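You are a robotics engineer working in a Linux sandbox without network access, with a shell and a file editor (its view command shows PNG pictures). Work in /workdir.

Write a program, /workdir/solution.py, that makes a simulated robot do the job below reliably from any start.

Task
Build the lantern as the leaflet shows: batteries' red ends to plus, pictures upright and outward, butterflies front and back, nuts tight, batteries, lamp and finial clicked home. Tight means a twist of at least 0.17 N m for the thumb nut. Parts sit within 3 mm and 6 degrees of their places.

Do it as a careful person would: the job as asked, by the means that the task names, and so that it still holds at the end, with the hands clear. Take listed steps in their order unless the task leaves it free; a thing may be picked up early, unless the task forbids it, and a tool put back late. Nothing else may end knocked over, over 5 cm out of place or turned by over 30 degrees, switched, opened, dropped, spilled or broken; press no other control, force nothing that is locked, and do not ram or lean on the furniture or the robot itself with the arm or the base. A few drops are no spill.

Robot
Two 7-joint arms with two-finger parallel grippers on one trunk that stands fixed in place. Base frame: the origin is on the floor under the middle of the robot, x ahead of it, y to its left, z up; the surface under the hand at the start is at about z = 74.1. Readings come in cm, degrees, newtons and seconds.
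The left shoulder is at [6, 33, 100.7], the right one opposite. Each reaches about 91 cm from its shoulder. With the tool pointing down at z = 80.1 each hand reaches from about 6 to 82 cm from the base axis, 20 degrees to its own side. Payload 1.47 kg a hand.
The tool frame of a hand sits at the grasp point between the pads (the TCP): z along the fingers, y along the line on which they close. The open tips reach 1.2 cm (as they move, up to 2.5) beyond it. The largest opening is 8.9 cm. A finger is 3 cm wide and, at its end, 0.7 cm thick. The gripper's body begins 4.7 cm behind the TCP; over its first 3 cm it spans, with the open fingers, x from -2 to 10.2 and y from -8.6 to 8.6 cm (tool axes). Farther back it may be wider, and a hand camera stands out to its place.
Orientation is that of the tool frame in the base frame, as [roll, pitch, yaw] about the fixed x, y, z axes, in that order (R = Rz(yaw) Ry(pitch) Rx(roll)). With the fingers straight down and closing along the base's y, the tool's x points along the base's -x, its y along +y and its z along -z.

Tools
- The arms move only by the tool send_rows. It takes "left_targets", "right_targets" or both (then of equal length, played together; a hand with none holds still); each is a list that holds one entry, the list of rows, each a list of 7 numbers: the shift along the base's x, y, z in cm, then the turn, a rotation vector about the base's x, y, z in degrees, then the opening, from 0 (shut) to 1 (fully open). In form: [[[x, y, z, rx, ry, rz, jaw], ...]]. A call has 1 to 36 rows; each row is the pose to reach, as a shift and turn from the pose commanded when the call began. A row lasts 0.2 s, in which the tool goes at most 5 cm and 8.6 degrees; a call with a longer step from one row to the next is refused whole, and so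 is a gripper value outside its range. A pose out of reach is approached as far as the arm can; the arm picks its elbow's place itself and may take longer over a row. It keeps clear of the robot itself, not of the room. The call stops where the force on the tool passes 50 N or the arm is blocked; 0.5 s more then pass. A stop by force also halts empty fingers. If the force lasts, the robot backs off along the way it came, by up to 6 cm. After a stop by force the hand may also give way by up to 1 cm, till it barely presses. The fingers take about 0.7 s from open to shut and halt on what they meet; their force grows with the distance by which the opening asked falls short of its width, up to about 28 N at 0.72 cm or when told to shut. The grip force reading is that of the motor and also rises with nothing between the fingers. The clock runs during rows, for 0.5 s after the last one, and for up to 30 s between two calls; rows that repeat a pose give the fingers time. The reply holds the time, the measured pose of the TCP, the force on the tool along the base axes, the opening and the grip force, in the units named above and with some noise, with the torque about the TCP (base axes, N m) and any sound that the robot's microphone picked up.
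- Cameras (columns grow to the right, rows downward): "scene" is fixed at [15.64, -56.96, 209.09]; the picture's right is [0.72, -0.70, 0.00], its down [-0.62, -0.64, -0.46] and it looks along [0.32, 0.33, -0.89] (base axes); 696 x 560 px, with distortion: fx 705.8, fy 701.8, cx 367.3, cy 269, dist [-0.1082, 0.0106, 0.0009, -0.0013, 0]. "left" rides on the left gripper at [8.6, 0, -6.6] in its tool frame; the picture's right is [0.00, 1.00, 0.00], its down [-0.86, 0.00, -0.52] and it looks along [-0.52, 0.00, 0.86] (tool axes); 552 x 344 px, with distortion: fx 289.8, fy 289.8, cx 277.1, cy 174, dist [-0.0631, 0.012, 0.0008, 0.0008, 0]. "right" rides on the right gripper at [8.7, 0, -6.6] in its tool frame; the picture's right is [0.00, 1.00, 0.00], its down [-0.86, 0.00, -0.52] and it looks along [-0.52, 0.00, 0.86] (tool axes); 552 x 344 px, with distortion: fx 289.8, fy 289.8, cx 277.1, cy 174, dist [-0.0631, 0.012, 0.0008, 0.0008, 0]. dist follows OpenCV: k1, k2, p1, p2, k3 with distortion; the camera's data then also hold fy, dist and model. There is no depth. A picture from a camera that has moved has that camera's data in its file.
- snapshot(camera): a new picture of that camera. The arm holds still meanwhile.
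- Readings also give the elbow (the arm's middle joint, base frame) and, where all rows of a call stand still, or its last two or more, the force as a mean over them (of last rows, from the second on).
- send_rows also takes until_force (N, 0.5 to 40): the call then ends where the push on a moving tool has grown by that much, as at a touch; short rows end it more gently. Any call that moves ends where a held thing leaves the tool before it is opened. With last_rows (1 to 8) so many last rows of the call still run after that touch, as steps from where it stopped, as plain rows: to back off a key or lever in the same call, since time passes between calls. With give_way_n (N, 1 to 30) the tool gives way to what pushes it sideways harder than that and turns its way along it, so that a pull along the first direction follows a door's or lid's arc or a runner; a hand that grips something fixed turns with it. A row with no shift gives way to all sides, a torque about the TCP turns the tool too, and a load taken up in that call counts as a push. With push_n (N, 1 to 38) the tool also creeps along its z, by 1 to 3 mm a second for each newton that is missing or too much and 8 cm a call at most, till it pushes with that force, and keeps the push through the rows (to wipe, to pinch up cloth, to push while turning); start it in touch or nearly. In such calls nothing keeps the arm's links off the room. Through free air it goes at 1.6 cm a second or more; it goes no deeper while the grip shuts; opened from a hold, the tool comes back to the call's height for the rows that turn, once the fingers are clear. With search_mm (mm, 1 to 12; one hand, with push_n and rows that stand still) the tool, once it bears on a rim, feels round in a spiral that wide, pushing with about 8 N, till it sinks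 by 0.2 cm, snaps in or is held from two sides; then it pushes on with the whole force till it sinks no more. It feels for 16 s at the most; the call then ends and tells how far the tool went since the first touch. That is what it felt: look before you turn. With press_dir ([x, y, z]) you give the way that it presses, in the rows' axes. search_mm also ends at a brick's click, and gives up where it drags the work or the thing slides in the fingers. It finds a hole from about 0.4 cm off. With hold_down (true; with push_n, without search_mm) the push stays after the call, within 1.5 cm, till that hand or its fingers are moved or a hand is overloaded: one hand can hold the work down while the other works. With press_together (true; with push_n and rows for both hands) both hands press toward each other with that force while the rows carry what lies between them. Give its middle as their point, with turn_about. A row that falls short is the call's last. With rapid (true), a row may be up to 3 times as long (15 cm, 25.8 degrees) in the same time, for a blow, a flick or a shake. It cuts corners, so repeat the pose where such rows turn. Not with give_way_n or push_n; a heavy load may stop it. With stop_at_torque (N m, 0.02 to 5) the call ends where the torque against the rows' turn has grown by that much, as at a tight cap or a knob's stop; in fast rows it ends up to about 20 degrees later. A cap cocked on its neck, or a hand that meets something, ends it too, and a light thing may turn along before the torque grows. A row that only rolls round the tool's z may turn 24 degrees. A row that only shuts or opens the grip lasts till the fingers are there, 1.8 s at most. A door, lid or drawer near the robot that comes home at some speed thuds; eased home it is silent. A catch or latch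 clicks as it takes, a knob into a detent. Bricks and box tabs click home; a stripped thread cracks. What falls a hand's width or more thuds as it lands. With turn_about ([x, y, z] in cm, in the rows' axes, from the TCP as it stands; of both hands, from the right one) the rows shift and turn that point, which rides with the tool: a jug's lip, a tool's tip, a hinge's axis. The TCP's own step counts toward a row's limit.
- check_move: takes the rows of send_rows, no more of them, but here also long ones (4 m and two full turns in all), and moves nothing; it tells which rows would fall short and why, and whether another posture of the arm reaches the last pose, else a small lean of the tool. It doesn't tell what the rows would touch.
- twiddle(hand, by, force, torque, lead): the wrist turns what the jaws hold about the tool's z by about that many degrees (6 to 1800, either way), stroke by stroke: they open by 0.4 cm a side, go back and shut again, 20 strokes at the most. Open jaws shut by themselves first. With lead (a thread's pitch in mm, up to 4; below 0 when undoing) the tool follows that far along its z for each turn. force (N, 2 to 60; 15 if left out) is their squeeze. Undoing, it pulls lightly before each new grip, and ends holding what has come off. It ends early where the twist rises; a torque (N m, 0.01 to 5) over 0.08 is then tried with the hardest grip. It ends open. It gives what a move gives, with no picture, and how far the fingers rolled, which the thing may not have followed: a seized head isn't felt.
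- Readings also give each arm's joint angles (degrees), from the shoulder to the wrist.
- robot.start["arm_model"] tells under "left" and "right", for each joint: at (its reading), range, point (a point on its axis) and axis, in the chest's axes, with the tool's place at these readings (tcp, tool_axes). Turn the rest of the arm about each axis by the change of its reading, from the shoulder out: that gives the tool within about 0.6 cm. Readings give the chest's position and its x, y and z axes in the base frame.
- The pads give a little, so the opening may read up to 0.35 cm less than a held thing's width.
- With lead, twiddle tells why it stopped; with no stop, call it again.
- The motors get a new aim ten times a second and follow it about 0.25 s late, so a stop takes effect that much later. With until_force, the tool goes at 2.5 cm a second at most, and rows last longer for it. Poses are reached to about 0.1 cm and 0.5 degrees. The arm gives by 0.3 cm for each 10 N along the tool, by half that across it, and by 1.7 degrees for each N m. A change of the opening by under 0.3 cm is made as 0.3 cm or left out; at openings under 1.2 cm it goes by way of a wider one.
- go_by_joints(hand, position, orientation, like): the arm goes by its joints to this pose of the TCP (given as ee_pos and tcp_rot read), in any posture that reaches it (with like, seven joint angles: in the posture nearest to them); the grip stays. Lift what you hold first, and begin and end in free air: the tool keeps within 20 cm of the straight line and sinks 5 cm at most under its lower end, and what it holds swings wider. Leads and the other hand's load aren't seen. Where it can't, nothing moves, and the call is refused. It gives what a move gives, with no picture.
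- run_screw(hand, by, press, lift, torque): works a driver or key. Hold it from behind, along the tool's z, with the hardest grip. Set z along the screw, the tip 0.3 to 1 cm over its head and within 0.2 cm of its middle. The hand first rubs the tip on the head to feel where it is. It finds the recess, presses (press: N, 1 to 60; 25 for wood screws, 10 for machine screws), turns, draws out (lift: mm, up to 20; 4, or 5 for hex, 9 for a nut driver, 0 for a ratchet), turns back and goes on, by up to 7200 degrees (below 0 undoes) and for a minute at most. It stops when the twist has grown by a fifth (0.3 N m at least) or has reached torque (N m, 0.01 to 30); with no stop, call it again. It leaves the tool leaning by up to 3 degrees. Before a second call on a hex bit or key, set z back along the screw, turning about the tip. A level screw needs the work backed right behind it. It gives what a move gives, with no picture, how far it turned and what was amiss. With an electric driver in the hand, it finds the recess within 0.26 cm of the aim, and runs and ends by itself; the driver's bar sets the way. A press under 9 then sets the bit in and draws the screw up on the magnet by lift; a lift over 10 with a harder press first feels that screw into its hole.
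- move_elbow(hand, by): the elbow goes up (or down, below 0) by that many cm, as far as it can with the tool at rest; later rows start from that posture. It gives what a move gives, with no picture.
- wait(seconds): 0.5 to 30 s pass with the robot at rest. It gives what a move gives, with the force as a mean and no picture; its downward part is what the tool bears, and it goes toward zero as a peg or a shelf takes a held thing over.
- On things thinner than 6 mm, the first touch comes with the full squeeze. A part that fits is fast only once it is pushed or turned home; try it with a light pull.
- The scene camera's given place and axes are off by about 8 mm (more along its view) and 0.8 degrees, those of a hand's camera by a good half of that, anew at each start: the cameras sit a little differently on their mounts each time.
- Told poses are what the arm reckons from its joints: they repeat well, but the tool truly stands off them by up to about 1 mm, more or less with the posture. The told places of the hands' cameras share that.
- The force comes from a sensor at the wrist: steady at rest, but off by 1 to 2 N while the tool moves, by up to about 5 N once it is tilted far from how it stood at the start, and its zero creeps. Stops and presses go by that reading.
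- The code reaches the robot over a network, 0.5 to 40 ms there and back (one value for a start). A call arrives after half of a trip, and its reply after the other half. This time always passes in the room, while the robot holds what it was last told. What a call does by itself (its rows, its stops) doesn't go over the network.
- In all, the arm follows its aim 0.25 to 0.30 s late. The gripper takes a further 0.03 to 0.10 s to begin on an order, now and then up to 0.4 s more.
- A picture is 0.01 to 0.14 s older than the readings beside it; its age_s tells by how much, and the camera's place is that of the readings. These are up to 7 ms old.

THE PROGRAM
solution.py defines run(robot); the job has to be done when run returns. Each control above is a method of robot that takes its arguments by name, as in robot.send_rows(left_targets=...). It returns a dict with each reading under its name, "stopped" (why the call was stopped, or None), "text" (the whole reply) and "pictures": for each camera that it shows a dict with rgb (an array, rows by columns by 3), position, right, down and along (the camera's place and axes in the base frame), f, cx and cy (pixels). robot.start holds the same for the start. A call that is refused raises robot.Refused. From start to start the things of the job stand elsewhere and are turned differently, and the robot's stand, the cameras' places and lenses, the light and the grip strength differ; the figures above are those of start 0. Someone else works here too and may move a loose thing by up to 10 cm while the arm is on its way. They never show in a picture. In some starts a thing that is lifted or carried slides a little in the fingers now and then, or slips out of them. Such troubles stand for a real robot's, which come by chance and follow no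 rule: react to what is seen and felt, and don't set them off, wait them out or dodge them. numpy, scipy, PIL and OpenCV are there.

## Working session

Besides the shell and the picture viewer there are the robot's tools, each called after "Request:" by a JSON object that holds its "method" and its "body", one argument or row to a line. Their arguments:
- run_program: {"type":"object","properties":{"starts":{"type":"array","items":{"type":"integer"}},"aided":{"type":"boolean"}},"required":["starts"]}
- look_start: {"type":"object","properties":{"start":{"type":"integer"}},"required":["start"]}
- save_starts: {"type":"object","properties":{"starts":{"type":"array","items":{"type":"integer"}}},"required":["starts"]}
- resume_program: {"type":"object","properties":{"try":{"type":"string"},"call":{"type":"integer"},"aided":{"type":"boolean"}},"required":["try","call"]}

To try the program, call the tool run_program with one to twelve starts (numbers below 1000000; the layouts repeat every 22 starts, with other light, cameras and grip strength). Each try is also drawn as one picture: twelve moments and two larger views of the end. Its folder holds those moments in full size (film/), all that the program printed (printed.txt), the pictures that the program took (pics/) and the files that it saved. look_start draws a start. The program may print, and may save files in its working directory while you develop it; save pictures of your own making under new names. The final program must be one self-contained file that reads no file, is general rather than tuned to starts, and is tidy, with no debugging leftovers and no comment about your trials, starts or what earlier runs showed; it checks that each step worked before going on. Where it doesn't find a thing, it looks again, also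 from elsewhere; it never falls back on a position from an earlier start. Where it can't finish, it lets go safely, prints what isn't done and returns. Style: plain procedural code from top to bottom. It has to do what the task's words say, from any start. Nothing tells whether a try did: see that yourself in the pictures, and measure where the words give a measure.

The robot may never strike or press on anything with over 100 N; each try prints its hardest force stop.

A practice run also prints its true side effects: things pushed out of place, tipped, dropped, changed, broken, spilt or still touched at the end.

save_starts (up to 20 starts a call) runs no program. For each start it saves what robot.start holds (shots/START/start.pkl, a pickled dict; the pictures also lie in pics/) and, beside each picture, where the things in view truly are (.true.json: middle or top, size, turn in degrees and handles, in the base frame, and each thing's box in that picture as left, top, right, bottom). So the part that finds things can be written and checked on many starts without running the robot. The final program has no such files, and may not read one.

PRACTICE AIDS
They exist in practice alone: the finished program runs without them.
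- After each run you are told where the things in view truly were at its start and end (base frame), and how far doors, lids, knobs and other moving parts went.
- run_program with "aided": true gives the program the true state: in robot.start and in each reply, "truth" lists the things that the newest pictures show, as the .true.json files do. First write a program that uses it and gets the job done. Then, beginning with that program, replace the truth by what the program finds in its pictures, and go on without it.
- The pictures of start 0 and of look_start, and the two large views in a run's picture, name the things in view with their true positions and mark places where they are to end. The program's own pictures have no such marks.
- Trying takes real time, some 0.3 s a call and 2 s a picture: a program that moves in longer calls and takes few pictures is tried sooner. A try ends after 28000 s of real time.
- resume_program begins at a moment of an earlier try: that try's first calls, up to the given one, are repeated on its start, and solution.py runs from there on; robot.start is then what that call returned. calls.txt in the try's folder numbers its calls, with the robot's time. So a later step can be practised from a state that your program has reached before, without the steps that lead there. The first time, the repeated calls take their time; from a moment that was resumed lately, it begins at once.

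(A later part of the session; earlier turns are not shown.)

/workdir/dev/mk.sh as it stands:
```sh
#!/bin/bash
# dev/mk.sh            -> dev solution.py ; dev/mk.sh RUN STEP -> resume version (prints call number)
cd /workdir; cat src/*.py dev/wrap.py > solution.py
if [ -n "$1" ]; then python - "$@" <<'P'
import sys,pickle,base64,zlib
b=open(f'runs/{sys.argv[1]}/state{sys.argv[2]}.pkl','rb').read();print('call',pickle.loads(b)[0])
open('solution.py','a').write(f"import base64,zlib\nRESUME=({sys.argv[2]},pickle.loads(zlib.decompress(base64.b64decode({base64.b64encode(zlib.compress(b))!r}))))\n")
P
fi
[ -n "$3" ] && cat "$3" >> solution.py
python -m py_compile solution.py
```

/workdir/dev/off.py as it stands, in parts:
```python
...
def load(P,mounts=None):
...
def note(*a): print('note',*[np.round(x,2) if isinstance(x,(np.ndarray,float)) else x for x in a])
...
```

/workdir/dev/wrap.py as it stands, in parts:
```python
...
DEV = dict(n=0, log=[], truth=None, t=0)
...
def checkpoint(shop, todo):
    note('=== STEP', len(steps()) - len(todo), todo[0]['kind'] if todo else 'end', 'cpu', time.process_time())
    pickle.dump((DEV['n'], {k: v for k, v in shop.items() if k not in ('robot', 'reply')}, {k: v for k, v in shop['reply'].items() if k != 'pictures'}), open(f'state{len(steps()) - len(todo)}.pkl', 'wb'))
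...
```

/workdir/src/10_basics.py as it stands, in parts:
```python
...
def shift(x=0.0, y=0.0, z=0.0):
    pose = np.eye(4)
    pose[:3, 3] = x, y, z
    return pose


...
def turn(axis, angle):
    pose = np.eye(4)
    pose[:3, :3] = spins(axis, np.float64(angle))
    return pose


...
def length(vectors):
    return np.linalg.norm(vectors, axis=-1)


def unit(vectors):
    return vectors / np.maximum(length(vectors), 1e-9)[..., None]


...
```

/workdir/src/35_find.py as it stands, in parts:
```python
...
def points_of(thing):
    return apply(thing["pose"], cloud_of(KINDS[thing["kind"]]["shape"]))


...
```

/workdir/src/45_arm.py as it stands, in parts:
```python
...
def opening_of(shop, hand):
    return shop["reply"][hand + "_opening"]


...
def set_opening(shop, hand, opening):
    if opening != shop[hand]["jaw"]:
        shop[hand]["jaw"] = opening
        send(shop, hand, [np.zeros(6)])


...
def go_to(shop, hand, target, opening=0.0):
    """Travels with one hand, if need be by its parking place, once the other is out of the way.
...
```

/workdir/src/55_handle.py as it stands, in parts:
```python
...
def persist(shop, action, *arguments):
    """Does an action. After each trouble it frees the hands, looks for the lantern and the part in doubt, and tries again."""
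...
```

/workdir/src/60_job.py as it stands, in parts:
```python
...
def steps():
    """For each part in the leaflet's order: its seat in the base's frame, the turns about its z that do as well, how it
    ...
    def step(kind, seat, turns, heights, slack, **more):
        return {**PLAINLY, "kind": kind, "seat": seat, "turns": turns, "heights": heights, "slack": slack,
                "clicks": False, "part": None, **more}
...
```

```bash
cd /workdir && cat src/55*.py src/60*.py
```

```text
# ---------------------------------------------------------------- handling parts
# A hand's "load" is the plan that it carries out, with the part and the pose that it was taken from. From the moment
# that a hand reaches for a part till it has set it down, the part is "in doubt": after a trouble it is looked for anew.

def close_on(shop, part, plan):
    """Closes the fingers on a part, looking twice on the way whether it still lies there. As one picture does not
    tell a height, a part that seems to be nearly on the table is taken to be on it."""
    hand, kind, others, over = plan["hand"], part["kind"], others_than(shop, part), points_of(part)[:, 2].min() - shop["table"]
    planned = shift(z=-over * (abs(over) < 0.4)) @ part["pose"]
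    note("take", kind, hand, plan["cost"], "tilt", tilt(planned @ plan["grip"]), tilt(plan["goal"] @ plan["grip"]), plan["width"], planned[:3, 3])
    shop["failed"].append(planned @ plan["grip"])
    go_to(shop, hand, backed_off(planned @ plan["grip"], 7), plan["opening"])
    shop["in doubt"] = part
    wobble = 3 if kind in PANELS and lean(planned) < 15 else 0.2
    seen = examined([look(shop, hand)], kind, planned, others, (0.02, wobble, 0.2), unseen=1)
    require(seen["quality"] > LEAST_SUPPORT, f"the {kind} was not seen in its place")
    require(length(step_between(planned, seen["pose"]) / [1, 1, 1, 10, 10, 10]) < 1.2, f"the {kind} has moved")
    require(move(shop, hand, backed_off(seen["pose"] @ plan["grip"], 2 * plan["depth"] + 1.5), 6), "the hand met something")
    part["pose"], support = fit_pose([look(shop, hand)], KINDS[kind]["shape"], seen["pose"], [0.15, 0.15, 0.02, 0, 0, 2], screens_of(others))
    note("near", kind, seen["quality"], support, step_between(seen["pose"], part["pose"]))
    require(support > LEAST_SUPPORT, f"the {kind} was not seen between the fingers")
    tool = part["pose"] @ plan["grip"]
    move(shop, hand, tool, 2.5, until_force=6)
    require(length(step_between(tool_of(shop, hand), tool)[:3]) < 0.35, f"the fingers met something beside the {kind}")
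    if finger_height(tool, plan["width"]) < points_of(part)[:, 2].min() + 0.05:
        lift(shop, hand, -0.8, 0.5, until_force=3)
    set_opening(shop, hand, 0)
    if abs(opening_of(shop, hand) + 0.1 - plan["width"]) > 0.45:
        set_opening(shop, hand, plan["opening"])
        raise RuntimeError(f"the fingers missed the {kind}")
    shop["failed"].pop()
    shop[hand]["load"], part["goal"] = {**plan, "part": part, "source": part["pose"]}, plan["goal"]


def take(shop, part, plan):
    close_on(shop, part, plan)
    lift(shop, plan["hand"], 3, 6)
    require(holding(shop, plan["hand"]), f"the {part['kind']} slipped out")


def measure_load(shop, hand, view):
    """Finds how the part lies in the fingers, where it may have slid down. Returns whether it was seen there.
    A panel that is turned edge-on to the camera would fit any picture of its top edge, so such a pose tells nothing."""
    load, tool = shop[hand]["load"], view["tool"]
    kind, was, best, seen = load["part"]["kind"], tool @ inverse(load["grip"]), LEAST_SUPPORT, False
    require(holding(shop, hand), f"the {kind} slipped out")
    pivot = shift(*apply(tool, (tip_depth(load["width"]) - load["depth"]) * Z)) @ turn(Z, heading(tool[:3, 1]) - 90)
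    overlap = points_of({"kind": kind, "pose": was})[:, 2].max() - finger_height(tool, load["width"])
    trials = [(slide, [0.08, 0.04, 0.3, 0.3, 1.5, 1.5]) for slide in np.arange(0, np.clip(overlap - 0.5, 0.1, 2.5), 0.7)]
    for slide, spread in trials + [(0, [0.4, 0.04, 0.7, 0.5, 6, 2])]:
        pose, support = fit_pose([view], KINDS[kind]["shape"], shift(z=-slide) @ was, spread, pivot=pivot)
        edge_on = kind in PANELS and abs((inverse(pose) @ camera_of(view))[1, 3]) < 0.45
        seen |= support > LEAST_SUPPORT
        if support > best and not edge_on:
            load["part"]["pose"], load["grip"], best = pose, inverse(pose) @ tool, support + 0.06
    note("load", kind, best - 0.06, step_between(np.eye(4), inverse(pivot) @ load["part"]["pose"] @ inverse(was) @ pivot))
    return seen


def height_over(shop, hand, goal):
    return (tool_of(shop, hand) @ inverse(shop[hand]["load"]["grip"]) - goal)[2, 3]


def lower(shop, hand, goal):
    """Lowers the load till it touches, the last bit slowly."""
    if lift(shop, hand, 0.6 - height_over(shop, hand, goal), 2, until_force=6):
        lift(shop, hand, -1.2, 0.8, until_force=5)


def let_go(shop, hand, rise):
    load = shop[hand]["load"]
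    load["part"]["pose"] = tool_of(shop, hand) @ inverse(load["grip"])
    set_opening(shop, hand, load["width"] + LETTING_GO)
    shop[hand]["load"] = None
    lift(shop, hand, rise)


def set_down(shop, hand, goal):
    """Puts the load down outside the lantern, or as low as the fingers go, trying a little aside where it meets something early."""
    load = shop[hand]["load"]
    short = max(shop["table"] - finger_height(goal @ load["grip"], load["width"]) - 0.1, 0)
    goal = shift(z=short) @ goal
    go_to(shop, hand, shift(z=3) @ goal @ load["grip"])
    if short < 0.3:
        measure_load(shop, hand, look(shop, hand))
    for aside in np.r_[np.zeros((1, 3)), 0.25 * circle(4), 0.5 * circle(4)]:
        move(shop, hand, shift(*aside + 2 * Z) @ goal @ load["grip"], 6)
        lower(shop, hand, goal)
        require(holding(shop, hand), f"the {load['part']['kind']} slipped out")
        note("set down", height_over(shop, hand, goal))
        if height_over(shop, hand, goal) < 0.7:
            break
    let_go(shop, hand, 5)
    load["part"]["pose"], shop["in doubt"] = shift(*aside) @ goal, None


def drag(shop, part):
    """Draws a part that cannot be pinched where it lies into the open, with the shut fingertips pressed lightly on it."""
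    plan, shop["in doubt"] = drag_plan(shop, part), part
    require(plan, f"the {part['kind']} cannot be reached")
    hand, tool, way = plan
    note("drag", part["kind"], hand, tilt(tool), tool[:3, 3], way)
    go_to(shop, hand, shift(z=3) @ tool)
    require(not lift(shop, hand, -3.8, 1.5, until_force=3), f"the fingers missed the {part['kind']}")
    send(shop, hand, [np.r_[share * way, 0, 0, 0] for share in np.linspace(0, 1, 30)], push_n=4, press_dir=[0, 0, -1])
    lift(shop, hand, 3, 6)
    search(shop, part)


def free_hand(shop, hand):
    """Puts back what a hand still holds, and draws the hand up."""
    load = shop[hand]["load"]
    if holding(shop, hand):
        shop["failed"].append(load["source"] @ load["grip"])
        set_down(shop, hand, load["source"])
    elif load:
        let_go(shop, hand, 3)
        load["part"]["pose"][2, 3] += shop["table"] - points_of(load["part"])[:, 2].min()
    elif tool_of(shop, hand)[2, 3] < shop["table"] + 18:
        move(shop, hand, backed_off(tool_of(shop, hand), 5), 6)


def persist(shop, action, *arguments):
    """Does an action. After each trouble it frees the hands, looks for the lantern and the part in doubt, and tries again."""
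    for attempt in range(15):
        try:
            for hand in HANDS if attempt else ():
                free_hand(shop, hand)
            if attempt and built(shop):
                search_lantern(shop)
            if shop["in doubt"]:
                search(shop, shop["in doubt"])
            return action(shop, *arguments)
        except (RuntimeError, shop["robot"].Refused) as error:
            trouble = str(error)
            print(f"Trying again, as {trouble}.")
            note("TROUBLE", trouble)
    raise LookupError(trouble)


# ---------------------------------------------------------------- the leaflet's steps

TIGHT, SPARE = 0.2, 0.08    # N m: the twist that a nut must be felt to take, and how much more is then tried


def steps():
    """For each part in the leaflet's order: its seat in the base's frame, the turns about its z that do as well, how it
    is set down, how high over the seat it may first touch ("slack") and, if it may be pressed, the height of its top."""
    def step(kind, seat, turns, heights, slack, **more):
        return {**PLAINLY, "kind": kind, "seat": seat, "turns": turns, "heights": heights, "slack": slack,
                "clicks": False, "part": None, **more}
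    sides = (("butterfly", 0), ("tulip", 90), ("butterfly", 180), ("tulip", 270))
    return ([step("battery", shift(0, y, 2.85) @ turn(Y, 90), (0, -8, 8), (13, 2.1), 0.95, clicks=True, top=0.7)
             for y in (-1.4, 1.4)]
            + [step("lamp", shift(z=PLATE_TOP), (0, 180), (13, 2.8), 0.6, clicks=True, top=4.8),
               step("shade", shift(z=4.06), ROUND, (11, 3.5), 0.5)]
            + [step("post", shift(x, y, 1.5), SQUARE, (13.5,), 0.5) for x, y in RODS]
            + [step(kind, turn(Z, side) @ shift(0, -4.6, PLATE_TOP), [0], (13, 9.9), 6, top=8.7, ledge=ROD_TOP + 0.3, slide=5.5)
               for kind, side in sides]
            + [step("frame", shift(z=FRAME_TOP - 1), SQUARE, (4.5,), 0.5)]
            + [step("nut", shift(x, y, FRAME_TOP), ROUND, (6, 2.4), 0.75, most_tilt=3) for x, y in RODS]
            + [step("roof", shift(z=11.1), ROUND, (5, 2.4), 0.35),
               step("finial", shift(z=15.1), ROUND, (6, 2.4), 0.65, clicks=True, top=3.25)])


def goals_of(shop, step):
    return [(shop["lantern"] @ step["seat"] @ turn(Z, angle), 0) for angle in step["turns"]]


def job_cost(shop, pose):
    """How awkward the job would be with the base at a pose. Of a round part, which is easily handed on, only the seat counts."""
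    trial, total = {**shop, "things": [dict(thing) for thing in shop["things"]], "lantern": pose}, 0
    loose(trial, "base")[0].update(seat=UPRIGHT, pose=pose)
    for step in steps():
        for part in loose(trial, step["kind"])[:1]:
            if step["turns"] == ROUND:
                tool = tool_at(apply(pose, step["seat"][:3, 3] + 2 * Z), 0)
                total += 80 * all(posture_for(shop, hand, tool, shop["clutter"]) is None for hand in HANDS)
            else:
                plan = best_plan(trial, part, part["pose"], goals_of(trial, step), step)
                if not plan and step["kind"] not in PANELS:
                    plan = best_plan(trial, part, part["pose"], [(part["pose"], 10)], PLAINLY)
                total += plan["cost"] if plan else 80
            part.update(seat=step["seat"], pose=pose @ step["seat"])
    return total


def stand_base(shop):
    """Stands the base where the hands can best bring all parts to it, unless its own place is about as good."""
    if not loose(shop, "base"):
        raise LookupError("the base was not found")
    base = loose(shop, "base")[0]
    goals = [min([shift(*place) @ turn(Z, yaw + side) for side in SQUARE], key=lambda goal: abs(step_between(base["pose"], goal)[5]))
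             for place in free_places(shop, base, 11)[:3] for yaw in (0, 45)]
    plan = best_plan(shop, base, base["pose"], [(goal, job_cost(shop, goal)) for goal in goals], PLAINLY)
    if plan and plan["cost"] < job_cost(shop, base["pose"]):
        take(shop, base, plan)
        set_down(shop, plan["hand"], plan["goal"])
    calibrate_on_base(shop, base, [], 3)
    base["seat"] = UPRIGHT
    place_lantern(shop, base["pose"])


def next_move(shop, step):
    """The part to take next and its plan, and whether that is for the step's seat. If no part can go there directly,
    one is first laid nearer or on another face, or a neighbour that hems it in is moved away. The plan may be None."""
    parts, goals = loose(shop, step["kind"]), goals_of(shop, step)
    for part in parts:
        plan = best_plan(shop, part, part["pose"], goals, step)
        if plan:
            return part, plan, True
    for part in parts:
        plan = relay_plan(shop, part, goals, step)
        if plan:
            return part, plan, False
    movable = [thing for thing in loose(shop, *PARTS) if thing["kind"] not in PANELS and thing is not parts[0]]
    for neighbour in sorted(movable, key=lambda thing: length(points_of(thing) - parts[0]["pose"][:3, 3]).min())[:3]:
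        plan = best_plan(shop, neighbour, neighbour["pose"], [(stop, 0) for stop in stopovers(shop, neighbour)], PLAINLY)
        if plan and relay_plan({**shop, "things": others_than(shop, neighbour)}, parts[0], goals, step):
            return neighbour, plan, False
    return parts[0], None, False


def line_up(shop, hand, seat, heights):
    """Brings the load to these heights over its seat, measuring both in the same picture before each move."""
    load = shop[hand]["load"]
    for height in heights:
        view = look(shop, hand)
        require(measure_load(shop, hand, view), f"the {load['part']['kind']} was not seen in the fingers")
        require(measure_lantern(shop, [view]) or not lantern_sights(shop, [view]), "the lantern was not seen in its place")
        require(move(shop, hand, shift(z=height) @ shop["lantern"] @ seat @ load["grip"], 6), "the hand was stopped over the seat")


def insert(shop, hand, step, seat):
    """Lowers the load into its seat. Where it catches, it feels for the way in or is lined up anew a little aside."""
    load, heights = shop[hand]["load"], step["heights"]
    go_to(shop, hand, shift(z=heights[0]) @ shop["lantern"] @ seat @ load["grip"])
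    line_up(shop, hand, seat, heights[1:])
    for aside in np.r_[np.zeros((2, 3)), 0.15 * circle(4), 0.35 * circle(4)]:
        line_up(shop, hand, shift(*aside) @ seat, heights[-1:])
        goal = shift(z=shop["table"]) @ seat
        if step["kind"] in PANELS:
            lift(shop, hand, shop["table"] + step["ledge"] - finger_height(tool_of(shop, hand), load["width"]), 2, until_force=6)
        else:
            lower(shop, hand, goal)
            note("touch", step["kind"], height_over(shop, hand, goal))
            wiggle = np.array([0, 1, 2, 1, 0, -1, -2, -1] * 2 + [0]) * (7 if step["turns"] == ROUND else 1)
            for force, options in ((5, {"twists": wiggle}), (8, {"search_mm": 3})):
                if height_over(shop, hand, goal) > step["slack"] and holding(shop, hand):
                    push_down(shop, hand, force, **options)
                    ease_off(shop, hand)
        note("in", step["kind"], height_over(shop, hand, goal))
        require(holding(shop, hand), f"the {step['kind']} slipped out")
        if height_over(shop, hand, goal) < step["slack"] or shop["clicked"]:
            return
        lift(shop, hand, heights[-1] - height_over(shop, hand, goal), 4)
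    raise RuntimeError(f"the {step['kind']} did not go in")


def tighten(shop, hand):
    """Takes the nut anew, squarely and so high up that the fingers stay off the frame, and screws it down.
    Returns whether it got tight."""
    load, tool = shop[hand]["load"], tool_of(shop, hand)
    rod, height = apply(tool @ inverse(load["grip"]), 0.5 * Z), shop["table"] + FRAME_TOP + 1.2 + tip_depth(load["width"])
    set_opening(shop, hand, load["width"] + LETTING_GO)
    move(shop, hand, tool_at([*rod[:2], height], heading(-tool[:3, 0])), 2)
    for _ in range(4):
        set_opening(shop, hand, 0)
        require(holding(shop, hand), "the fingers lost the nut")
        if screw(shop, hand, 1800, TIGHT):
            screw(shop, hand, 20, TIGHT + SPARE)
            return True
    return False


def push_home(shop, hand, forces):
    """Pushes harder and harder till a click is heard."""
    for force in forces:
        push_down(shop, hand, force)
        note("pushed", force, shop["clicked"])
        if shop["clicked"]:
            return


def fetch(shop, step):
    """Brings a part into the hand the way that the step's seat needs it. Returns the hand."""
    for _ in range(10):
        if not loose(shop, step["kind"]):
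            search(shop, {"kind": step["kind"]})
        if not loose(shop, step["kind"]):
            raise LookupError(f"the {step['kind']} was not found")
        part, plan, direct = next_move(shop, step)
        misses = sum(length(points_of(part) - tool[:3, 3]).min() < 3 for tool in shop["failed"])
        if not plan or misses > 1 and drag_plan(shop, part):
            drag(shop, part)
            continue
        take(shop, part, plan)
        if direct:
            return plan["hand"]
        set_down(shop, plan["hand"], plan["goal"])
        if part["kind"] == "nut":
            search(shop, part)
    raise LookupError(f"the {step['kind']} cannot be taken the way its seat needs")


def fasten(shop, hand, step):
    """Clicks the load home or screws it down if its step needs that, and lets it go."""
    if step["clicks"]:
        push_home(shop, hand, (12, 22, 30))
    fast = step["kind"] != "nut" or tighten(shop, hand)
    let_go(shop, hand, max(6, shop["table"] + ROD_TOP + 4 - tool_of(shop, hand)[2, 3]))
    require(fast, "the nut did not get tight")


def put_in(shop, step):
    """Puts a part into the step's seat, unless one was left in it. Returns the part and its pose on the base."""
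    shop["clicked"], is_nut, goals = False, step["kind"] == "nut", goals_of(shop, step)
    for part, (goal, _) in itertools.product(loose(shop, step["kind"]), goals):
        if np.all(np.abs(step_between(goal, part["pose"])) < [0.3, 0.3, 1.2 if step["clicks"] or is_nut else 0.2, 8, 8, 8]):
            if is_nut:
                plan = best_plan(shop, part, part["pose"], goals, step)
                require(plan, "the nut cannot be reached on its rod")
                close_on(shop, part, plan)
                fasten(shop, plan["hand"], step)
            return part, inverse(shop["lantern"]) @ goal
    hand = fetch(shop, step)
    part, seat = shop[hand]["load"]["part"], inverse(shop["lantern"]) @ shop[hand]["load"]["goal"]
    insert(shop, hand, step, seat)
    fasten(shop, hand, step)
    return part, seat


def press(shop, step, forces):
    """Presses on the step's part with the shut fingertips. Returns how far its top then stands too high."""
    top, points = step["part"]["pose"][:3, 3] + (step["top"] + tip_depth(0)) * Z, obstacles(shop, step["part"])
    choices = itertools.product(HANDS, [tool_at(top, heading(shop["lantern"][:3, 0]) + yaw) for yaw in SQUARE])
    hand, tool = min(choices, key=lambda choice: pose_cost(shop, *choice, hand_boxes(0, 0), points))
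    require(pose_cost(shop, hand, tool, hand_boxes(0, 0), points) < np.inf, f"the {step['kind']} cannot be pressed")
    go_to(shop, hand, shift(z=step["slack"] + 1) @ tool)
    move(shop, hand, shift(z=-0.5) @ tool, 2, until_force=5)
    push_home(shop, hand, forces)
    proud = tool_of(shop, hand)[2, 3] - tool[2, 3]
    note("pressed", step["kind"], proud)
    lift(shop, hand, max(6, shop["table"] + ROD_TOP + 4 - top[2]))
    return proud


def looks_seated(shop, part, views):
    if not measure_lantern(shop, views):
        return False
    pose, support = fit_pose(views, *screens_of([part])[0], [0.1, 0.1, 0.3, 1, 1, 2], screens_of(others_than(shop, part)))
    note("seated", part["kind"], support, step_between(part["pose"], pose))
    return support > LEAST_SUPPORT and np.all(np.abs(step_between(part["pose"], pose)) < [0.3, 0.3, 0.3, 6, 6, 6])


def build_in(shop, step):
    """Does one step, and checks by sound, touch and sight that it has worked. If not, the part is loose again."""
    if not step["part"]:
        step["part"], seat = put_in(shop, step)
        step["part"]["seat"], shop["in doubt"] = seat, None
        place_lantern(shop, shop["lantern"])
    part, home = step["part"], True
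    seated = looks_seated(shop, part, [look(shop, hand_at_work(shop))])
    if step["clicks"] and not shop["clicked"]:
        home = press(shop, step, (20, 30, 38)) < 0.15 or shop["clicked"]
        seated = looks_seated(shop, part, [look(shop, hand_at_work(shop))])
    if home and (seated or looks_seated(shop, part, views_of(shop, points_of(part).mean(axis=0), 3, 24))):
        return
    if step["kind"] in PANELS and abs(press(shop, step, [10])) < 0.3:
        return
    if not shop["clicked"] and step["kind"] != "nut":
        step["part"], part["seat"], shop["in doubt"] = None, None, part
    raise RuntimeError(f"the {step['kind']} does not sit in its place")


def withdraw(shop):
    for hand in sorted(HANDS, key=lambda hand: shop[hand]["parked"]):
        free_hand(shop, hand)
        park(shop, hand)


def build(shop, todo):
    while todo:
        checkpoint(shop, todo)
        persist(shop, build_in, todo[0])
        todo.pop(0)


def run(robot):
    shop = {"robot": robot, "reply": robot.start, "table": 74.1, "things": [], "clutter": np.zeros((0, 3)),
            "failed": [], "in doubt": None, "clicked": False}
    for hand in HANDS:
        shop[hand] = {**read_arm(robot.start, hand), "jaw": FULL_OPENING, "load": None, "parked": False,
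                      "eye": {"mount": np.eye(4), "table": np.ones(3, np.float32)}}
        shop["reply"] = robot.move_elbow(hand=hand, by=12)
    todo = steps()
    try:
        persist(shop, survey)
        persist(shop, stand_base)
        build(shop, todo)
        print("The lantern is built.")
    except Exception as error:
        print(f"Giving up, as {error}. Not built in: {', '.join(step['kind'] for step in todo)}.")
        note("GIVING UP", traceback.format_exc()[-400:])
    shop["in doubt"] = None
    try:
        persist(shop, withdraw)
    except LookupError as error:
        print(f"The hands could not be parked, as {error}.")
```

```bash
cd /workdir && cat src/45*.py && grep -n "STEP 12" -A22 runs/032_start157/trace.txt | cut -c1-200
```

```text
# ---------------------------------------------------------------- moving the arms
# A step that goes wrong raises RuntimeError, and the job then looks again and tries anew.

def tool_of(shop, hand):
    tool = shift(*shop["reply"][hand + "_ee_pos"])
    tool[:3, :3] = Rotation.from_euler("xyz", shop["reply"][hand + "_tcp_rot"], degrees=True).as_matrix()
    return tool


def joints_of(shop, hand):
    return np.array(shop["reply"][hand + "_joint angles"])


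def opening_of(shop, hand):
    return shop["reply"][hand + "_opening"]


def send(shop, hand, steps, **options):
    """Plays rows of shifts and turns with the grip as it is set. Returns whether they ran to their end."""
    rows = [[*map(float, step), min(shop[hand]["jaw"] / FULL_OPENING, 1.0)] for step in steps]
    shop["reply"] = shop["robot"].send_rows(**{hand + "_targets": [rows]}, **options)
    shop["clicked"] |= "snap" in (shop["reply"].get("heard") or "")
    require("leant" not in shop["reply"]["text"], "the arm touched something")
    return not shop["reply"]["stopped"] and "out of reach" not in shop["reply"]["text"]


def move(shop, hand, target, speed=10.0, **options):
    """Moves the tool in a straight line. Returns whether it got there."""
    while True:
        step = step_between(tool_of(shop, hand), target)
        count = int(max(length(step[:3]) / (0.2 * speed), length(step[3:]) / 7)) + 1
        arrived = send(shop, hand, [step * row / count for row in range(1, min(count, 36) + 1)], **options)
        if count <= 36 or not arrived:
            return arrived


def lift(shop, hand, height, speed=10.0, **options):
    return move(shop, hand, shift(z=height) @ tool_of(shop, hand), speed, **options)


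def push_down(shop, hand, force, twists=(0,) * 5, **options):
    send(shop, hand, [[0, 0, 0, 0, 0, twist] for twist in twists], push_n=force, press_dir=[0, 0, -1], **options)


def ease_off(shop, hand):
    """Takes back the way by which the arm gives under the force on the tool."""
    send(shop, hand, [np.r_[np.multiply(shop["reply"][hand + "_force"], [0.015, 0.015, 0.03]), 0, 0, 0]])


def screw(shop, hand, angle, torque):
    """Turns what is between the fingers, and ends with them open. Returns whether the twist rose to the torque."""
    shop["reply"] = shop["robot"].twiddle(hand=hand, by=angle, force=25, torque=torque, lead=1.0)
    shop[hand]["jaw"] = opening_of(shop, hand)
    return "rose to the torque" in shop["reply"]["text"]


def set_opening(shop, hand, opening):
    if opening != shop[hand]["jaw"]:
        shop[hand]["jaw"] = opening
        send(shop, hand, [np.zeros(6)])


def look(shop, hand):
    picture = shop["robot"].snapshot(camera=hand)["pictures"][hand]
    return make_view(picture, tool_of(shop, hand), opening_of(shop, hand), shop[hand]["eye"])


def require(condition, trouble):
    if not condition:
        raise RuntimeError(trouble)


def holding(shop, hand):
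    load = shop[hand]["load"]
    return load is not None and opening_of(shop, hand) > load["width"] / 2


def free_gap(shop, hand, tool, points):
    """How far the hand and its load are from the points when the tool is at a pose."""
    opening, load = opening_of(shop, hand), shop[hand]["load"]
    gap = hand_gap(tool, hand_boxes(opening, max(opening, shop[hand]["jaw"])), points)
    return min(gap, load_gap(load["part"]["kind"], tool @ inverse(load["grip"]), points)) if load else gap


def raised(shop, hand, tool, level, points):
    """A pose at least as high as level from which a straight, free line leads down to tool, or None."""
    rise = level - tool[2, 3]
    if rise < 0.3:
        return tool
    inward = unit((shop[hand]["points"][0] - tool[:3, 3]) * [1, 1, 0])
    enough = min(free_gap(shop, hand, tool, points) - 0.05, 0.8)
    for slant in [*np.outer([0, 0.25, 0.6, 1.2], inward), *0.35 * circle(8)]:
        way = [shift(*(Z + slant) * height) @ tool for height in np.linspace(rise, 0, int(rise / 1.5) + 1, endpoint=False)]
        if posture_for(shop, hand, way[0], points) is not None and all(free_gap(shop, hand, pose, points) > enough for pose in way):
            return way[0]
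    return None


def swing_is_free(shop, hand, start, end, points, margin):
    """Whether the arm keeps a margin from the points and the table while its joints go evenly from start to end."""
    load = shop[hand]["load"]
    for joints in np.linspace(start, end, int(np.abs(end - start).max() / 5) + 8):
        tool = arm_shape(shop[hand], joints)[1]
        lowest = min(body_height(tool, hand_boxes(0, FULL_OPENING)), tool[2, 3] - 3)
        if load:
            lowest = min(lowest, points_of({**load["part"], "pose": tool @ inverse(load["grip"])})[:, 2].min())
        if min(lowest - shop["table"], free_gap(shop, hand, tool, points), forearm_gap(shop[hand], joints, points)) < margin:
            return False
    return True


def swing(shop, hand, start, end, splits=3):
    """Takes the joints evenly from one posture to another. They go in pieces where the tool would stray far from a
    straight line, and with a load, which a long swing would carry too fast."""
    first, middle, last = [arm_shape(shop[hand], joints)[1] for joints in (start, (start + end) / 2, end)]
    gentle = not shop[hand]["load"] or length((last - first)[:3, 3]) < 8
    if gentle and length((middle - (first + last) / 2)[:3, 3]) < 12 and middle[2, 3] > min(first[2, 3], last[2, 3]) - 3:
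        try:
            shop["reply"] = shop["robot"].go_by_joints(
                hand=hand, position=last[:3, 3].tolist(), like=end.tolist(),
                orientation=Rotation.from_matrix(last[:3, :3]).as_euler("xyz", degrees=True).tolist())
        except shop["robot"].Refused:
            require(splits > 0, "the arm could not swing across")
        else:
            require(not shop["reply"]["stopped"], "the hand was stopped on its way across")
            return
    swing(shop, hand, start, (start + end) / 2, splits - 1)
    swing(shop, hand, (start + end) / 2, end, splits - 1)


def route(shop, hand, target):
    """A way up, across and down to a pose in free air, no higher than is needed to keep clear, or None: the poses
    and the postures between which the arm swings across."""
    arm, tool, points = shop[hand], tool_of(shop, hand), obstacles(shop, shop[hand]["load"] and shop[hand]["load"]["part"])
    for margin, level in itertools.product((2.5, 1.5), shop["table"] + np.arange(0, 50, 5)):
        up, over = raised(shop, hand, tool, level, points), raised(shop, hand, target, level, points)
        if up is None or over is None:
            continue
        starts, end = [joints_of(shop, hand)] if up is tool else postures(arm, up), posture_for(shop, hand, over, points)
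        start = starts[np.argmin(length(starts - joints_of(shop, hand)))]
        if end is not None and swing_is_free(shop, hand, start, end, points, margin):
            return up, over, start, end
    return None


def travel(shop, hand, target):
    """Goes up, across and down. The way is sought anew once the hand is up, as the arm picks its own posture there."""
    way, shop[hand]["parked"] = None, False
    for _ in range(2):
        way = route(shop, hand, target) or way
        require(way, "no free way was found")
        up, over, start, end = way
        if length((up - tool_of(shop, hand))[:3, 3]) < 0.25:
            break
        require(move(shop, hand, up), "the hand was stopped on its way up")
    swing(shop, hand, start, end)
    require(over is target or move(shop, hand, target), "the hand was stopped on its way down")


def park(shop, hand):
    if not shop[hand]["parked"]:
        travel(shop, hand, PARKED[hand])
        shop[hand]["parked"] = True


def hand_at_work(shop):
    return min(HANDS, key=lambda hand: shop[hand]["parked"])


def go_to(shop, hand, target, opening=0.0):
    """Travels with one hand, if need be by its parking place, once the other is out of the way.
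    The fingers narrow before the way or widen after it."""
    park(shop, other_hand(hand))
    set_opening(shop, hand, min(opening, shop[hand]["jaw"]))
    if length(step_between(tool_of(shop, hand), target) / [1, 1, 1, 3, 3, 3]) < 1.2:
        move(shop, hand, target, 4)
    else:
        if not route(shop, hand, target):
            park(shop, hand)
        travel(shop, hand, target)
    set_opening(shop, hand, opening)
504:#453 t685 === STEP 12.0 frame cpu 95.44
505-#453 t685 take frame right 2.82 tilt 0.31 0.0 3.2 [75.39 -5.93 74.37]
506-   .454 go_b l  [36.04 39.99 106.02] F [0.2 -0.4 0.4] T [0.05 0.03 0.01] o 8.32
507-   .455 send r  [35.99 -40.05 106.02] F [-0.3 0.6 -0.7] T [-0.11 -0.06 0.0] o 4.85
508-   .456 go_b r  [71.04 -6.8 84.05] F [-0.8 0.8 -0.9] T [-0.13 -0.12 0.0] o 4.85
509-   .458 send r  [71.3 -6.68 79.25] F [-0.2 0.6 -0.6] T [-0.1 -0.04 0.0] o 4.85
510-#459 t695 near frame 0.91 0.91 [0.05 -0.03 0.02 -0.0 -0.0 0.03]
511-   .460 send r {'until_force': 6} [71.3 -6.66 77.05] F [-0.3 0.5 -0.8] T [-0.08 -0.06 0.0] o 4.85
512-   .461 send r  [71.31 -6.66 77.09] F [-0.4 0.6 -0.6] T [-0.07 -0.08 -0.01] o 3.11
513-   .462 send r  [71.25 -6.68 80.13] F [-0.1 0.5 -1.7] T [-0.09 0.0 -0.01] o 3.11
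514-   .463 send r  [68.0 -7.99 94.25] F [-0.3 0.6 -1.2] T [-0.09 -0.04 -0.01] o 3.11
515-   .464 go_b r  [62.16 -3.88 95.4] F [-0.3 0.6 -1.4] T [-0.12 -0.05 0.0] o 3.11
516-   .465 go_b r  [55.25 -0.93 95.78] F [-0.3 0.7 -1.4] T [-0.12 -0.08 0.0] o 3.11
517-   .466 go_b r  [49.69 0.3 95.74] F [-0.7 1.4 -0.7] T [-0.17 -0.1 -0.01] o 0.0 stopped (right hand): the held thing left the tool; the commanded pose is now the measured one
518-#466 t708 TROUBLE the hand was stopped on its way across
519-   .467 send r  [49.88 0.2 95.74] F [-0.3 0.5 -0.7] T [-0.08 -0.06 -0.01] o 3.66
520-   .468 send r  [49.85 0.16 98.69] F [-0.6 0.7 -1.0] T [-0.1 -0.1 -0.01] o 3.66
521-   .469 go_b r  [50.6 2.07 101.77] F [-0.3 0.4 -1.0] T [-0.08 -0.05 0.0] o 3.66
522-   .470 send r  [50.55 2.02 101.87] F [-0.4 0.5 -0.7] T [-0.09 -0.05 0.0] o 8.84
523-   .472 go_b r  [33.97 -14.65 101.84] F [-0.3 0.7 -0.7] T [-0.1 -0.06 -0.01] o 8.84
524-   .474 go_b r  [33.96 6.52 101.79] F [-0.6 0.5 -0.9] T [-0.1 -0.1 0.0] o 8.84
525-#475 t721 lantern 0.35 [-0.07 3.86 -0.02 0.0 0.0 0.26] 1497.0
526-#475 t721 lantern 0.37 [-2.1 1.9 -0.02 0.0 0.0 0.18] 1497.0
```

```bash
cd /workdir && cat src/50*.py && grep -n "def slanted_frame" -A30 src/35*.py
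```

```text
# ---------------------------------------------------------------- looking round

TABLE_MIDDLE, TABLE_REACH = (62, -10), (38, 58)
SURVEY = ((-5, 36, -10), (-5, 58, 0), (18, 59, 0), (38, 59, 0), (42, 40, -10), (18, 36, -10))


def survey_views(shop, pitched=0):
    """Pictures of the whole table by both hands, from places given by bearing and distance from the shoulder."""
    views = []
    for hand in HANDS:
        for bearing, distance, pitch in SURVEY:
            position = shop[hand]["points"][0] + apply(turn(Z, -SIDE[hand] * bearing), [distance, 0, 4])
            go_to(shop, hand, tool_at(position, SIDE[hand] * (20 - bearing), pitch + pitched), FULL_OPENING)
            views.append(look(shop, hand))
    return views


def viewpoints(shop, hand, point, distance):
    """Poses from which a hand's camera looks at a point from a distance: the handiest first."""
    points, boxes = obstacles(shop), hand_boxes(0, FULL_OPENING)
    tools = [tool_at(point, yaw, pitch) @ shift(0.52 * distance - 8.6, 0, 6.6 - 0.86 * distance)
             for yaw in range(0, 360, 30) for pitch in (-10, 5, 20)]
    tools = [tool for tool in tools if abs(tool[1, 3]) < max(38, abs(point[1])) and hand_gap(tool, boxes, points) > 3]
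    costs = [tilt(tool) / 10 + pose_cost(shop, hand, tool, boxes, points) for tool in tools]
    return [tools[index] for index in np.argsort(costs) if costs[index] < np.inf]


def views_of(shop, point, count, distance, hands=HANDS):
    """Pictures of a point from several sides: by the hand that is at work unless only the other gets there, and from
    farther off where there is no room."""
    views = []
    for farther, hand in itertools.product((0, 6, 12), sorted(hands, key=lambda hand: shop[hand]["parked"])):
        for tool in viewpoints(shop, hand, point, distance + farther) if len(views) < count else ():
            if len(views) < count and all(tool[:3, 1] @ view["tool"][:3, 1] < 0.3 for view in views) and route(shop, hand, tool):
                go_to(shop, hand, tool, FULL_OPENING)
                views.append(look(shop, hand))
    return views


def place_lantern(shop, pose):
    """Notes where the base stands, with all that is built on it."""
    shop["lantern"] = pose
    for thing in built(shop):
        thing["pose"] = pose @ thing["seat"]


def built(shop):
    return [thing for thing in shop["things"] if thing["seat"] is not None]


def loose(shop, *kinds):
    """The things of some kinds that are not built in, the nearest first."""
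    things = [thing for thing in shop["things"] if thing["seat"] is None and thing["kind"] in kinds]
    return sorted(things, key=lambda thing: length(thing["pose"][:2, 3]))


def count_missing(shop, kind):
    return KINDS[kind]["count"] - sum(thing["kind"] == kind for thing in shop["things"])


def calibrate_on_base(shop, base, earlier_views, count):
    """Has each hand look at the base from several sides, which gives its camera's mount and the table's height."""
    heights = []
    for hand in sorted(HANDS, key=lambda hand: shop[hand]["parked"]):
        views = views_of(shop, base["pose"][:3, 3] + 3 * Z, count, 26, [hand])
        views += [view for view in earlier_views if view["mount"] is shop[hand]["eye"]["mount"]]
        if views:
            base["pose"] = plus_side(views, calibrate(views, calibrate(views, base["pose"])))
            heights.append(base["pose"][2, 3])
    shop["table"] = np.mean(heights)


def find_missing(shop, views):
    """Adds to the shop's things those that are not known and show in the views as they were laid out."""
    for kind in KINDS:
        missing = count_missing(shop, kind)
        panels = [thing["pose"] for thing in loose(shop, *PANELS)]
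        if missing and kind == "rack" and len(panels) == 4:
            centre = np.mean(panels, axis=0)
            pose = shift(*centre[:2, 3], shop["table"]) @ turn(Z, heading(centre[:, 0]))
            shop["things"].append(examined(views, kind, pose, shop["things"]))
            for panel in panels:
                panel[2, 3] = (pose @ IN_RACK)[2, 3]
        elif missing and kind != "rack":
            how = RACKED if kind in PANELS else AS_LAID
            shop["things"] += find(views, kind, np.r_[TABLE_MIDDLE, shop["table"]], TABLE_REACH, shop["things"], missing, how)


def apart_from_things(shop, points):
    known = np.concatenate([points_of(thing)[::3, :2] for thing in shop["things"]])
    return np.array([point for point in points if length(known - point[:2]).min() > 2]).reshape(-1, 3)


def find_clutter(shop, views):
    """Points on whatever else lies on the table, and beyond its edge."""
    grid = np.stack(np.meshgrid(np.arange(18.0, 80), np.arange(-44.0, 52), [shop["table"] + 0.6]), -1)[:, :, 0]
    covered = cv2.morphologyEx(np.uint8(colour_map(views, "bare", grid) < 0.25), cv2.MORPH_OPEN, np.ones((3, 3), np.uint8))
    points = apart_from_things(shop, grid[covered > 0])
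    shop["clutter"] = np.r_[points, points + Z]


def find_base(shop, views):
    """Finds the base, if it shows, and sets up the cameras by it. The leaflet is only sought to keep the hands off it."""
    for hand in HANDS:
        own = [view for view in views if view["mount"] is shop[hand]["eye"]["mount"]]
        shop[hand]["eye"]["table"][:] = np.median([view["image"][::8, ::8] for view in own], axis=(0, 1, 2))
        calibrate(own)
        calibrate(own)
    roughly = {**AS_LAID, "slack": (0.6, 0.2, 0.2), "least": 0.2}
    for base in find(views, "base", np.r_[TABLE_MIDDLE, shop["table"]], TABLE_REACH, [], 1, roughly):
        shop["table"] = base["pose"][2, 3]
        shop["things"] = [base] + find(views, "leaflet", np.r_[TABLE_MIDDLE, shop["table"]], TABLE_REACH, [base], 1, AS_LAID)
        calibrate_on_base(shop, base, views, 2)
        shop["things"] = [base]


def survey(shop):
    """Finds the kit and the clutter round it, looking again from other angles while anything is missing."""
    views, shop["things"] = [], []
    for pitched in (0, 8, -6):
        views += survey_views(shop, pitched)
        if not shop["things"]:
            find_base(shop, views)
        if shop["things"]:
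            find_missing(shop, views)
            find_clutter(shop, views)
        if not any(count_missing(shop, kind) for kind in KINDS):
            break
    note("found", [(thing["kind"][:3], round(float(thing["quality"]), 2)) for thing in shop["things"] if thing["quality"] < 0.4], len(shop["things"]))


def confirm(shop, thing, kind):
    """Adds a thing to the shop's as a part of a kind, if new and nearer pictures bear it out.
    A nut has to show more clearly on other things than on the table, as some woods have its colour."""
    others, middle = shop["things"], points_of(thing).mean(axis=0)
    try:
        shop["things"] = others + [thing]
        views = views_of(shop, middle, 3, 22)
    finally:
        shop["things"] = others
    nearby = find(views, kind, np.r_[middle[:2], shop["table"]], (4, 4), others, 1, FALLEN)
    thing = max(nearby + [examined(views, thing["kind"], thing["pose"], others, PROPPED["slack"])],
                key=lambda seen: seen["quality"] - np.clip(shop["table"] - points_of(seen)[:, 2].min(), 0, 0.4) / 2)
    note("confirm", thing["kind"], thing["pose"][:3, 3], lean(thing["pose"]), thing["quality"])
    doubtful = kind == "nut" and length((obstacles(shop) - points_of(thing).mean(axis=0))[:, :2]).min() < 1
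    if thing["quality"] > FALLEN["least"] + 0.2 * doubtful:
        if thing["kind"] == "panel's back":
            thing["pose"] = way_round(views, kind, thing["pose"])
        shop["things"].append({**thing, "kind": kind})


def find_lost(shop, views, middle, reach):
    """Looks in the views for the parts that are missing or have left their places."""
    for thing in loose(shop, *PARTS):
        if colour_support(views, *screens_of([thing])[0], screens_of(others_than(shop, thing)), unseen=1) < 0.15:
            note("gone", thing["kind"])
            shop["things"] = others_than(shop, thing)
    for place in [middle] + [base["pose"][:2, 3] for base in built(shop)[:1]]:
        frame = count_missing(shop, "frame") and slanted_frame(views, np.r_[place[:2], shop["table"]], shop["things"])
        if frame and frame["quality"] > PROPPED["least"]:
            confirm(shop, frame, "frame")
    for how, kind in itertools.product((FALLEN, PROPPED), PARTS):
        if count_missing(shop, kind):
            for thing in find(views, kind, np.r_[middle[:2], shop["table"]], reach, shop["things"], 3, how):
                note("candidate", thing["kind"], how is PROPPED, thing["pose"][:3, 3], lean(thing["pose"]), thing["quality"])
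                if count_missing(shop, kind):
                    confirm(shop, thing, kind)
    shop["clutter"] = apart_from_things(shop, shop["clutter"])


def search(shop, part):
    """Looks for a part: first where it was last known, if anywhere, and where it was going, then over the whole table."""
    kind, last = part["kind"], part.get("pose")
    views = [] if last is None else views_of(shop, np.r_[last[:2, 3], shop["table"] + 2], 3, 32)
    shop["things"], shop["in doubt"] = others_than(shop, part), None
    if "goal" in part:
        arrived = examined(views, kind, part["goal"], shop["things"], PROPPED["slack"])
        if arrived["quality"] > PROPPED["least"]:
            confirm(shop, arrived, kind)
    if views:
        find_lost(shop, views, last[:2, 3], (18, 18))
    for pitched in (4, -6):
        if count_missing(shop, kind):
            find_lost(shop, survey_views(shop, pitched), TABLE_MIDDLE, TABLE_REACH)


def lantern_sights(shop, views):
    """For each view that should show enough of them, the edges of all that is built, in the base's frame."""
    sights = []
    for view in views:
        seen = [(thing["seat"], visible_edges(view, *screens_of([thing])[0], screens_of(others_than(shop, thing)))) for thing in built(shop)]
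        sights.append((view, np.concatenate([np.c_[apply(seat, edges[:, :3]), edges[:, 3:] @ seat[:3, :3].T] for seat, edges in seen])))
    return [sight for sight in sights if len(sight[1]) >= 80]


def fit_lantern(shop, views, spread, offsets=((0, 0),)):
    """Moves the lantern to where all that is built fits the views best, seeking from these offsets. Returns the support."""
    sights, best = lantern_sights(shop, views), 0.15
    for start in [shift(x, y, shop["table"] - shop["lantern"][2, 3]) @ shop["lantern"] for x, y in offsets if sights]:
        before = [inverse(camera_of(view)) @ start for view, _ in sights]
        step, support = fit(sights, lambda step: before @ from_step(step), [spread, spread, 0.05, 0, 0, 7 * spread])
        if support > best:
            place_lantern(shop, start @ from_step(step))
            best = support
            note("lantern", support, step, len(sights[0][1]))
    return best


def measure_lantern(shop, views):
    """Finds the lantern anew, as it shifts a little while it is worked on. Returns whether it was seen."""
    return any(fit_lantern(shop, views, spread) > 0.35 for spread in (0.25, 0.8, 1.5)) or fit_lantern(shop, views, 0.4) > LEAST_SUPPORT


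def search_lantern(shop):
    """Looks from several sides whether the lantern has been moved farther."""
    views = views_of(shop, shop["lantern"][:3, 3] + 4 * Z, 3, 36)
    fit_lantern(shop, views, 1.2, itertools.product(range(-12, 13, 2), repeat=2))
    measure_lantern(shop, views)
152:def slanted_frame(views, middle, others):
153-    """The frame as it may lean or hang at any slant near a point on the table. It is sought where, seen from the
154-    cameras, it covers most of the wood that the other things do not account for, and least of all else."""
155-    grid = np.stack(np.meshgrid(*[np.arange(-27, 27, 1.2)] * 2, [0]), -1).reshape(-1, 3) + middle
156-    random, rays = np.random.default_rng(0), []
157-    for view in sorted(views, key=lambda view: length(pixels_of(view, middle + 7 * Z) - view["lens"][2:4]))[:4]:
158-        wood = sample(tint(view, "wood"), pixels_of(view, grid)[None])[0] / 255 - 0.5
159-        weights = np.where(in_sight(view, grid, screens_of(others)), wood, 0.2 * wood * in_sight(view, grid, []))
160-        rays.append((camera_of(view)[:3, 3], grid[weights != 0], weights[weights != 0]))
161-
162-    def cover(step):
163-        local, total = inverse(from_step(step)), 0
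164-        for eye, ends, weights in rays:
165-            eye, ends = apply(local, eye), apply(local, ends)
166-            hits = eye + (ends - eye) * eye[2] / (eye[2] - ends[:, 2:])
167-            total += weights @ ((np.abs(hits).max(axis=1) < 6.2) & (length(hits) > 2.9))
168-        return total
169-
170-    guesses = np.r_[middle + 7 * Z, 0, 0, 0][None]
171-    for count, width in ((3000, 1.0), (60, 0.4), (40, 0.2), (30, 0.1), (30, 0.05)):
172-        near = guesses + random.normal(size=(count, *guesses.shape)) * [7, 7, 4, 45, 45, 30] * width
173-        guesses = np.array(sorted(np.r_[guesses, near.reshape(-1, 6)], key=cover, reverse=True)[:30])
174-    poses = [from_step(step) @ turn(X, 180 * (lean(from_step(step)) > 90)) @ shift(z=-0.5) for step in guesses[::4]]
175-    return max((examined(views, "frame", pose, others, PROPPED["slack"]) for pose in poses), key=lambda thing: thing["quality"])
176-
177-
178-def corner_fullness(views, pose):
179-    """How fully the two lower corners of a panel's back show: less where they are cut off, as at its true lower end."""
180-    inward, shares = np.arange(-0.3, 0.7, 0.02), []
181-    for view, side in itertools.product(views, (-1, 1)):
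182-        corner = apply(pose, np.stack(np.meshgrid(side * (3.9 - inward), [0.15], inward), -1)[0])
```

```bash
cd /workdir && cat > dev/x_hang.py <<'E'
HANG=dict(done=False)
real_insert=insert
def insert(shop,hand,step,seat):
    if step['kind']=='frame' and not HANG['done']:
        HANG['done']=True;rng=np.random.default_rng(int(shop['table']*1e4));load=shop[hand]['load']
        d=unit((load['source'][:3,3]-shop['lantern'][:3,3])*[1,1,0])*rng.uniform(2,7)
        go_to(shop,hand,shift(*d+rng.uniform(5,9)*Z)@shop['lantern']@seat@turn(Z,rng.uniform(-15,15))@load['grip'])
        note('DROP frame',d)
        set_opening(shop,hand,opening_of(shop,hand)+.9);set_opening(shop,hand,0)
        raise RuntimeError('the frame was dropped')
    return real_insert(shop,hand,step,seat)
real_confirm=confirm
def confirm(shop,thing,kind):
    real_confirm(shop,thing,kind)
    T=sorted([t for t in DEV['truth'] or [] if kind in t['name']],key=lambda t:length(t['centre']-points_of(thing).mean(0)))[:1]
    note('  truth',*[[*t['centre'],t['tilt']] for t in T])
real_search=search
def search(shop,part):
    HANG['searches']=HANG.get('searches',0)+1
    if HANG['searches']>6: raise LookupError('dev limit')
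    real_search(shop,part)
def build(shop,todo):
    while todo:
        if len(steps())-len(todo)>12: todo.pop(0);continue
        checkpoint(shop,todo)
        persist(shop,build_in,todo[0])
        todo.pop(0)
E
dev/mk.sh "" "" dev/x_hang.py && echo ok
```

```text
ok
```

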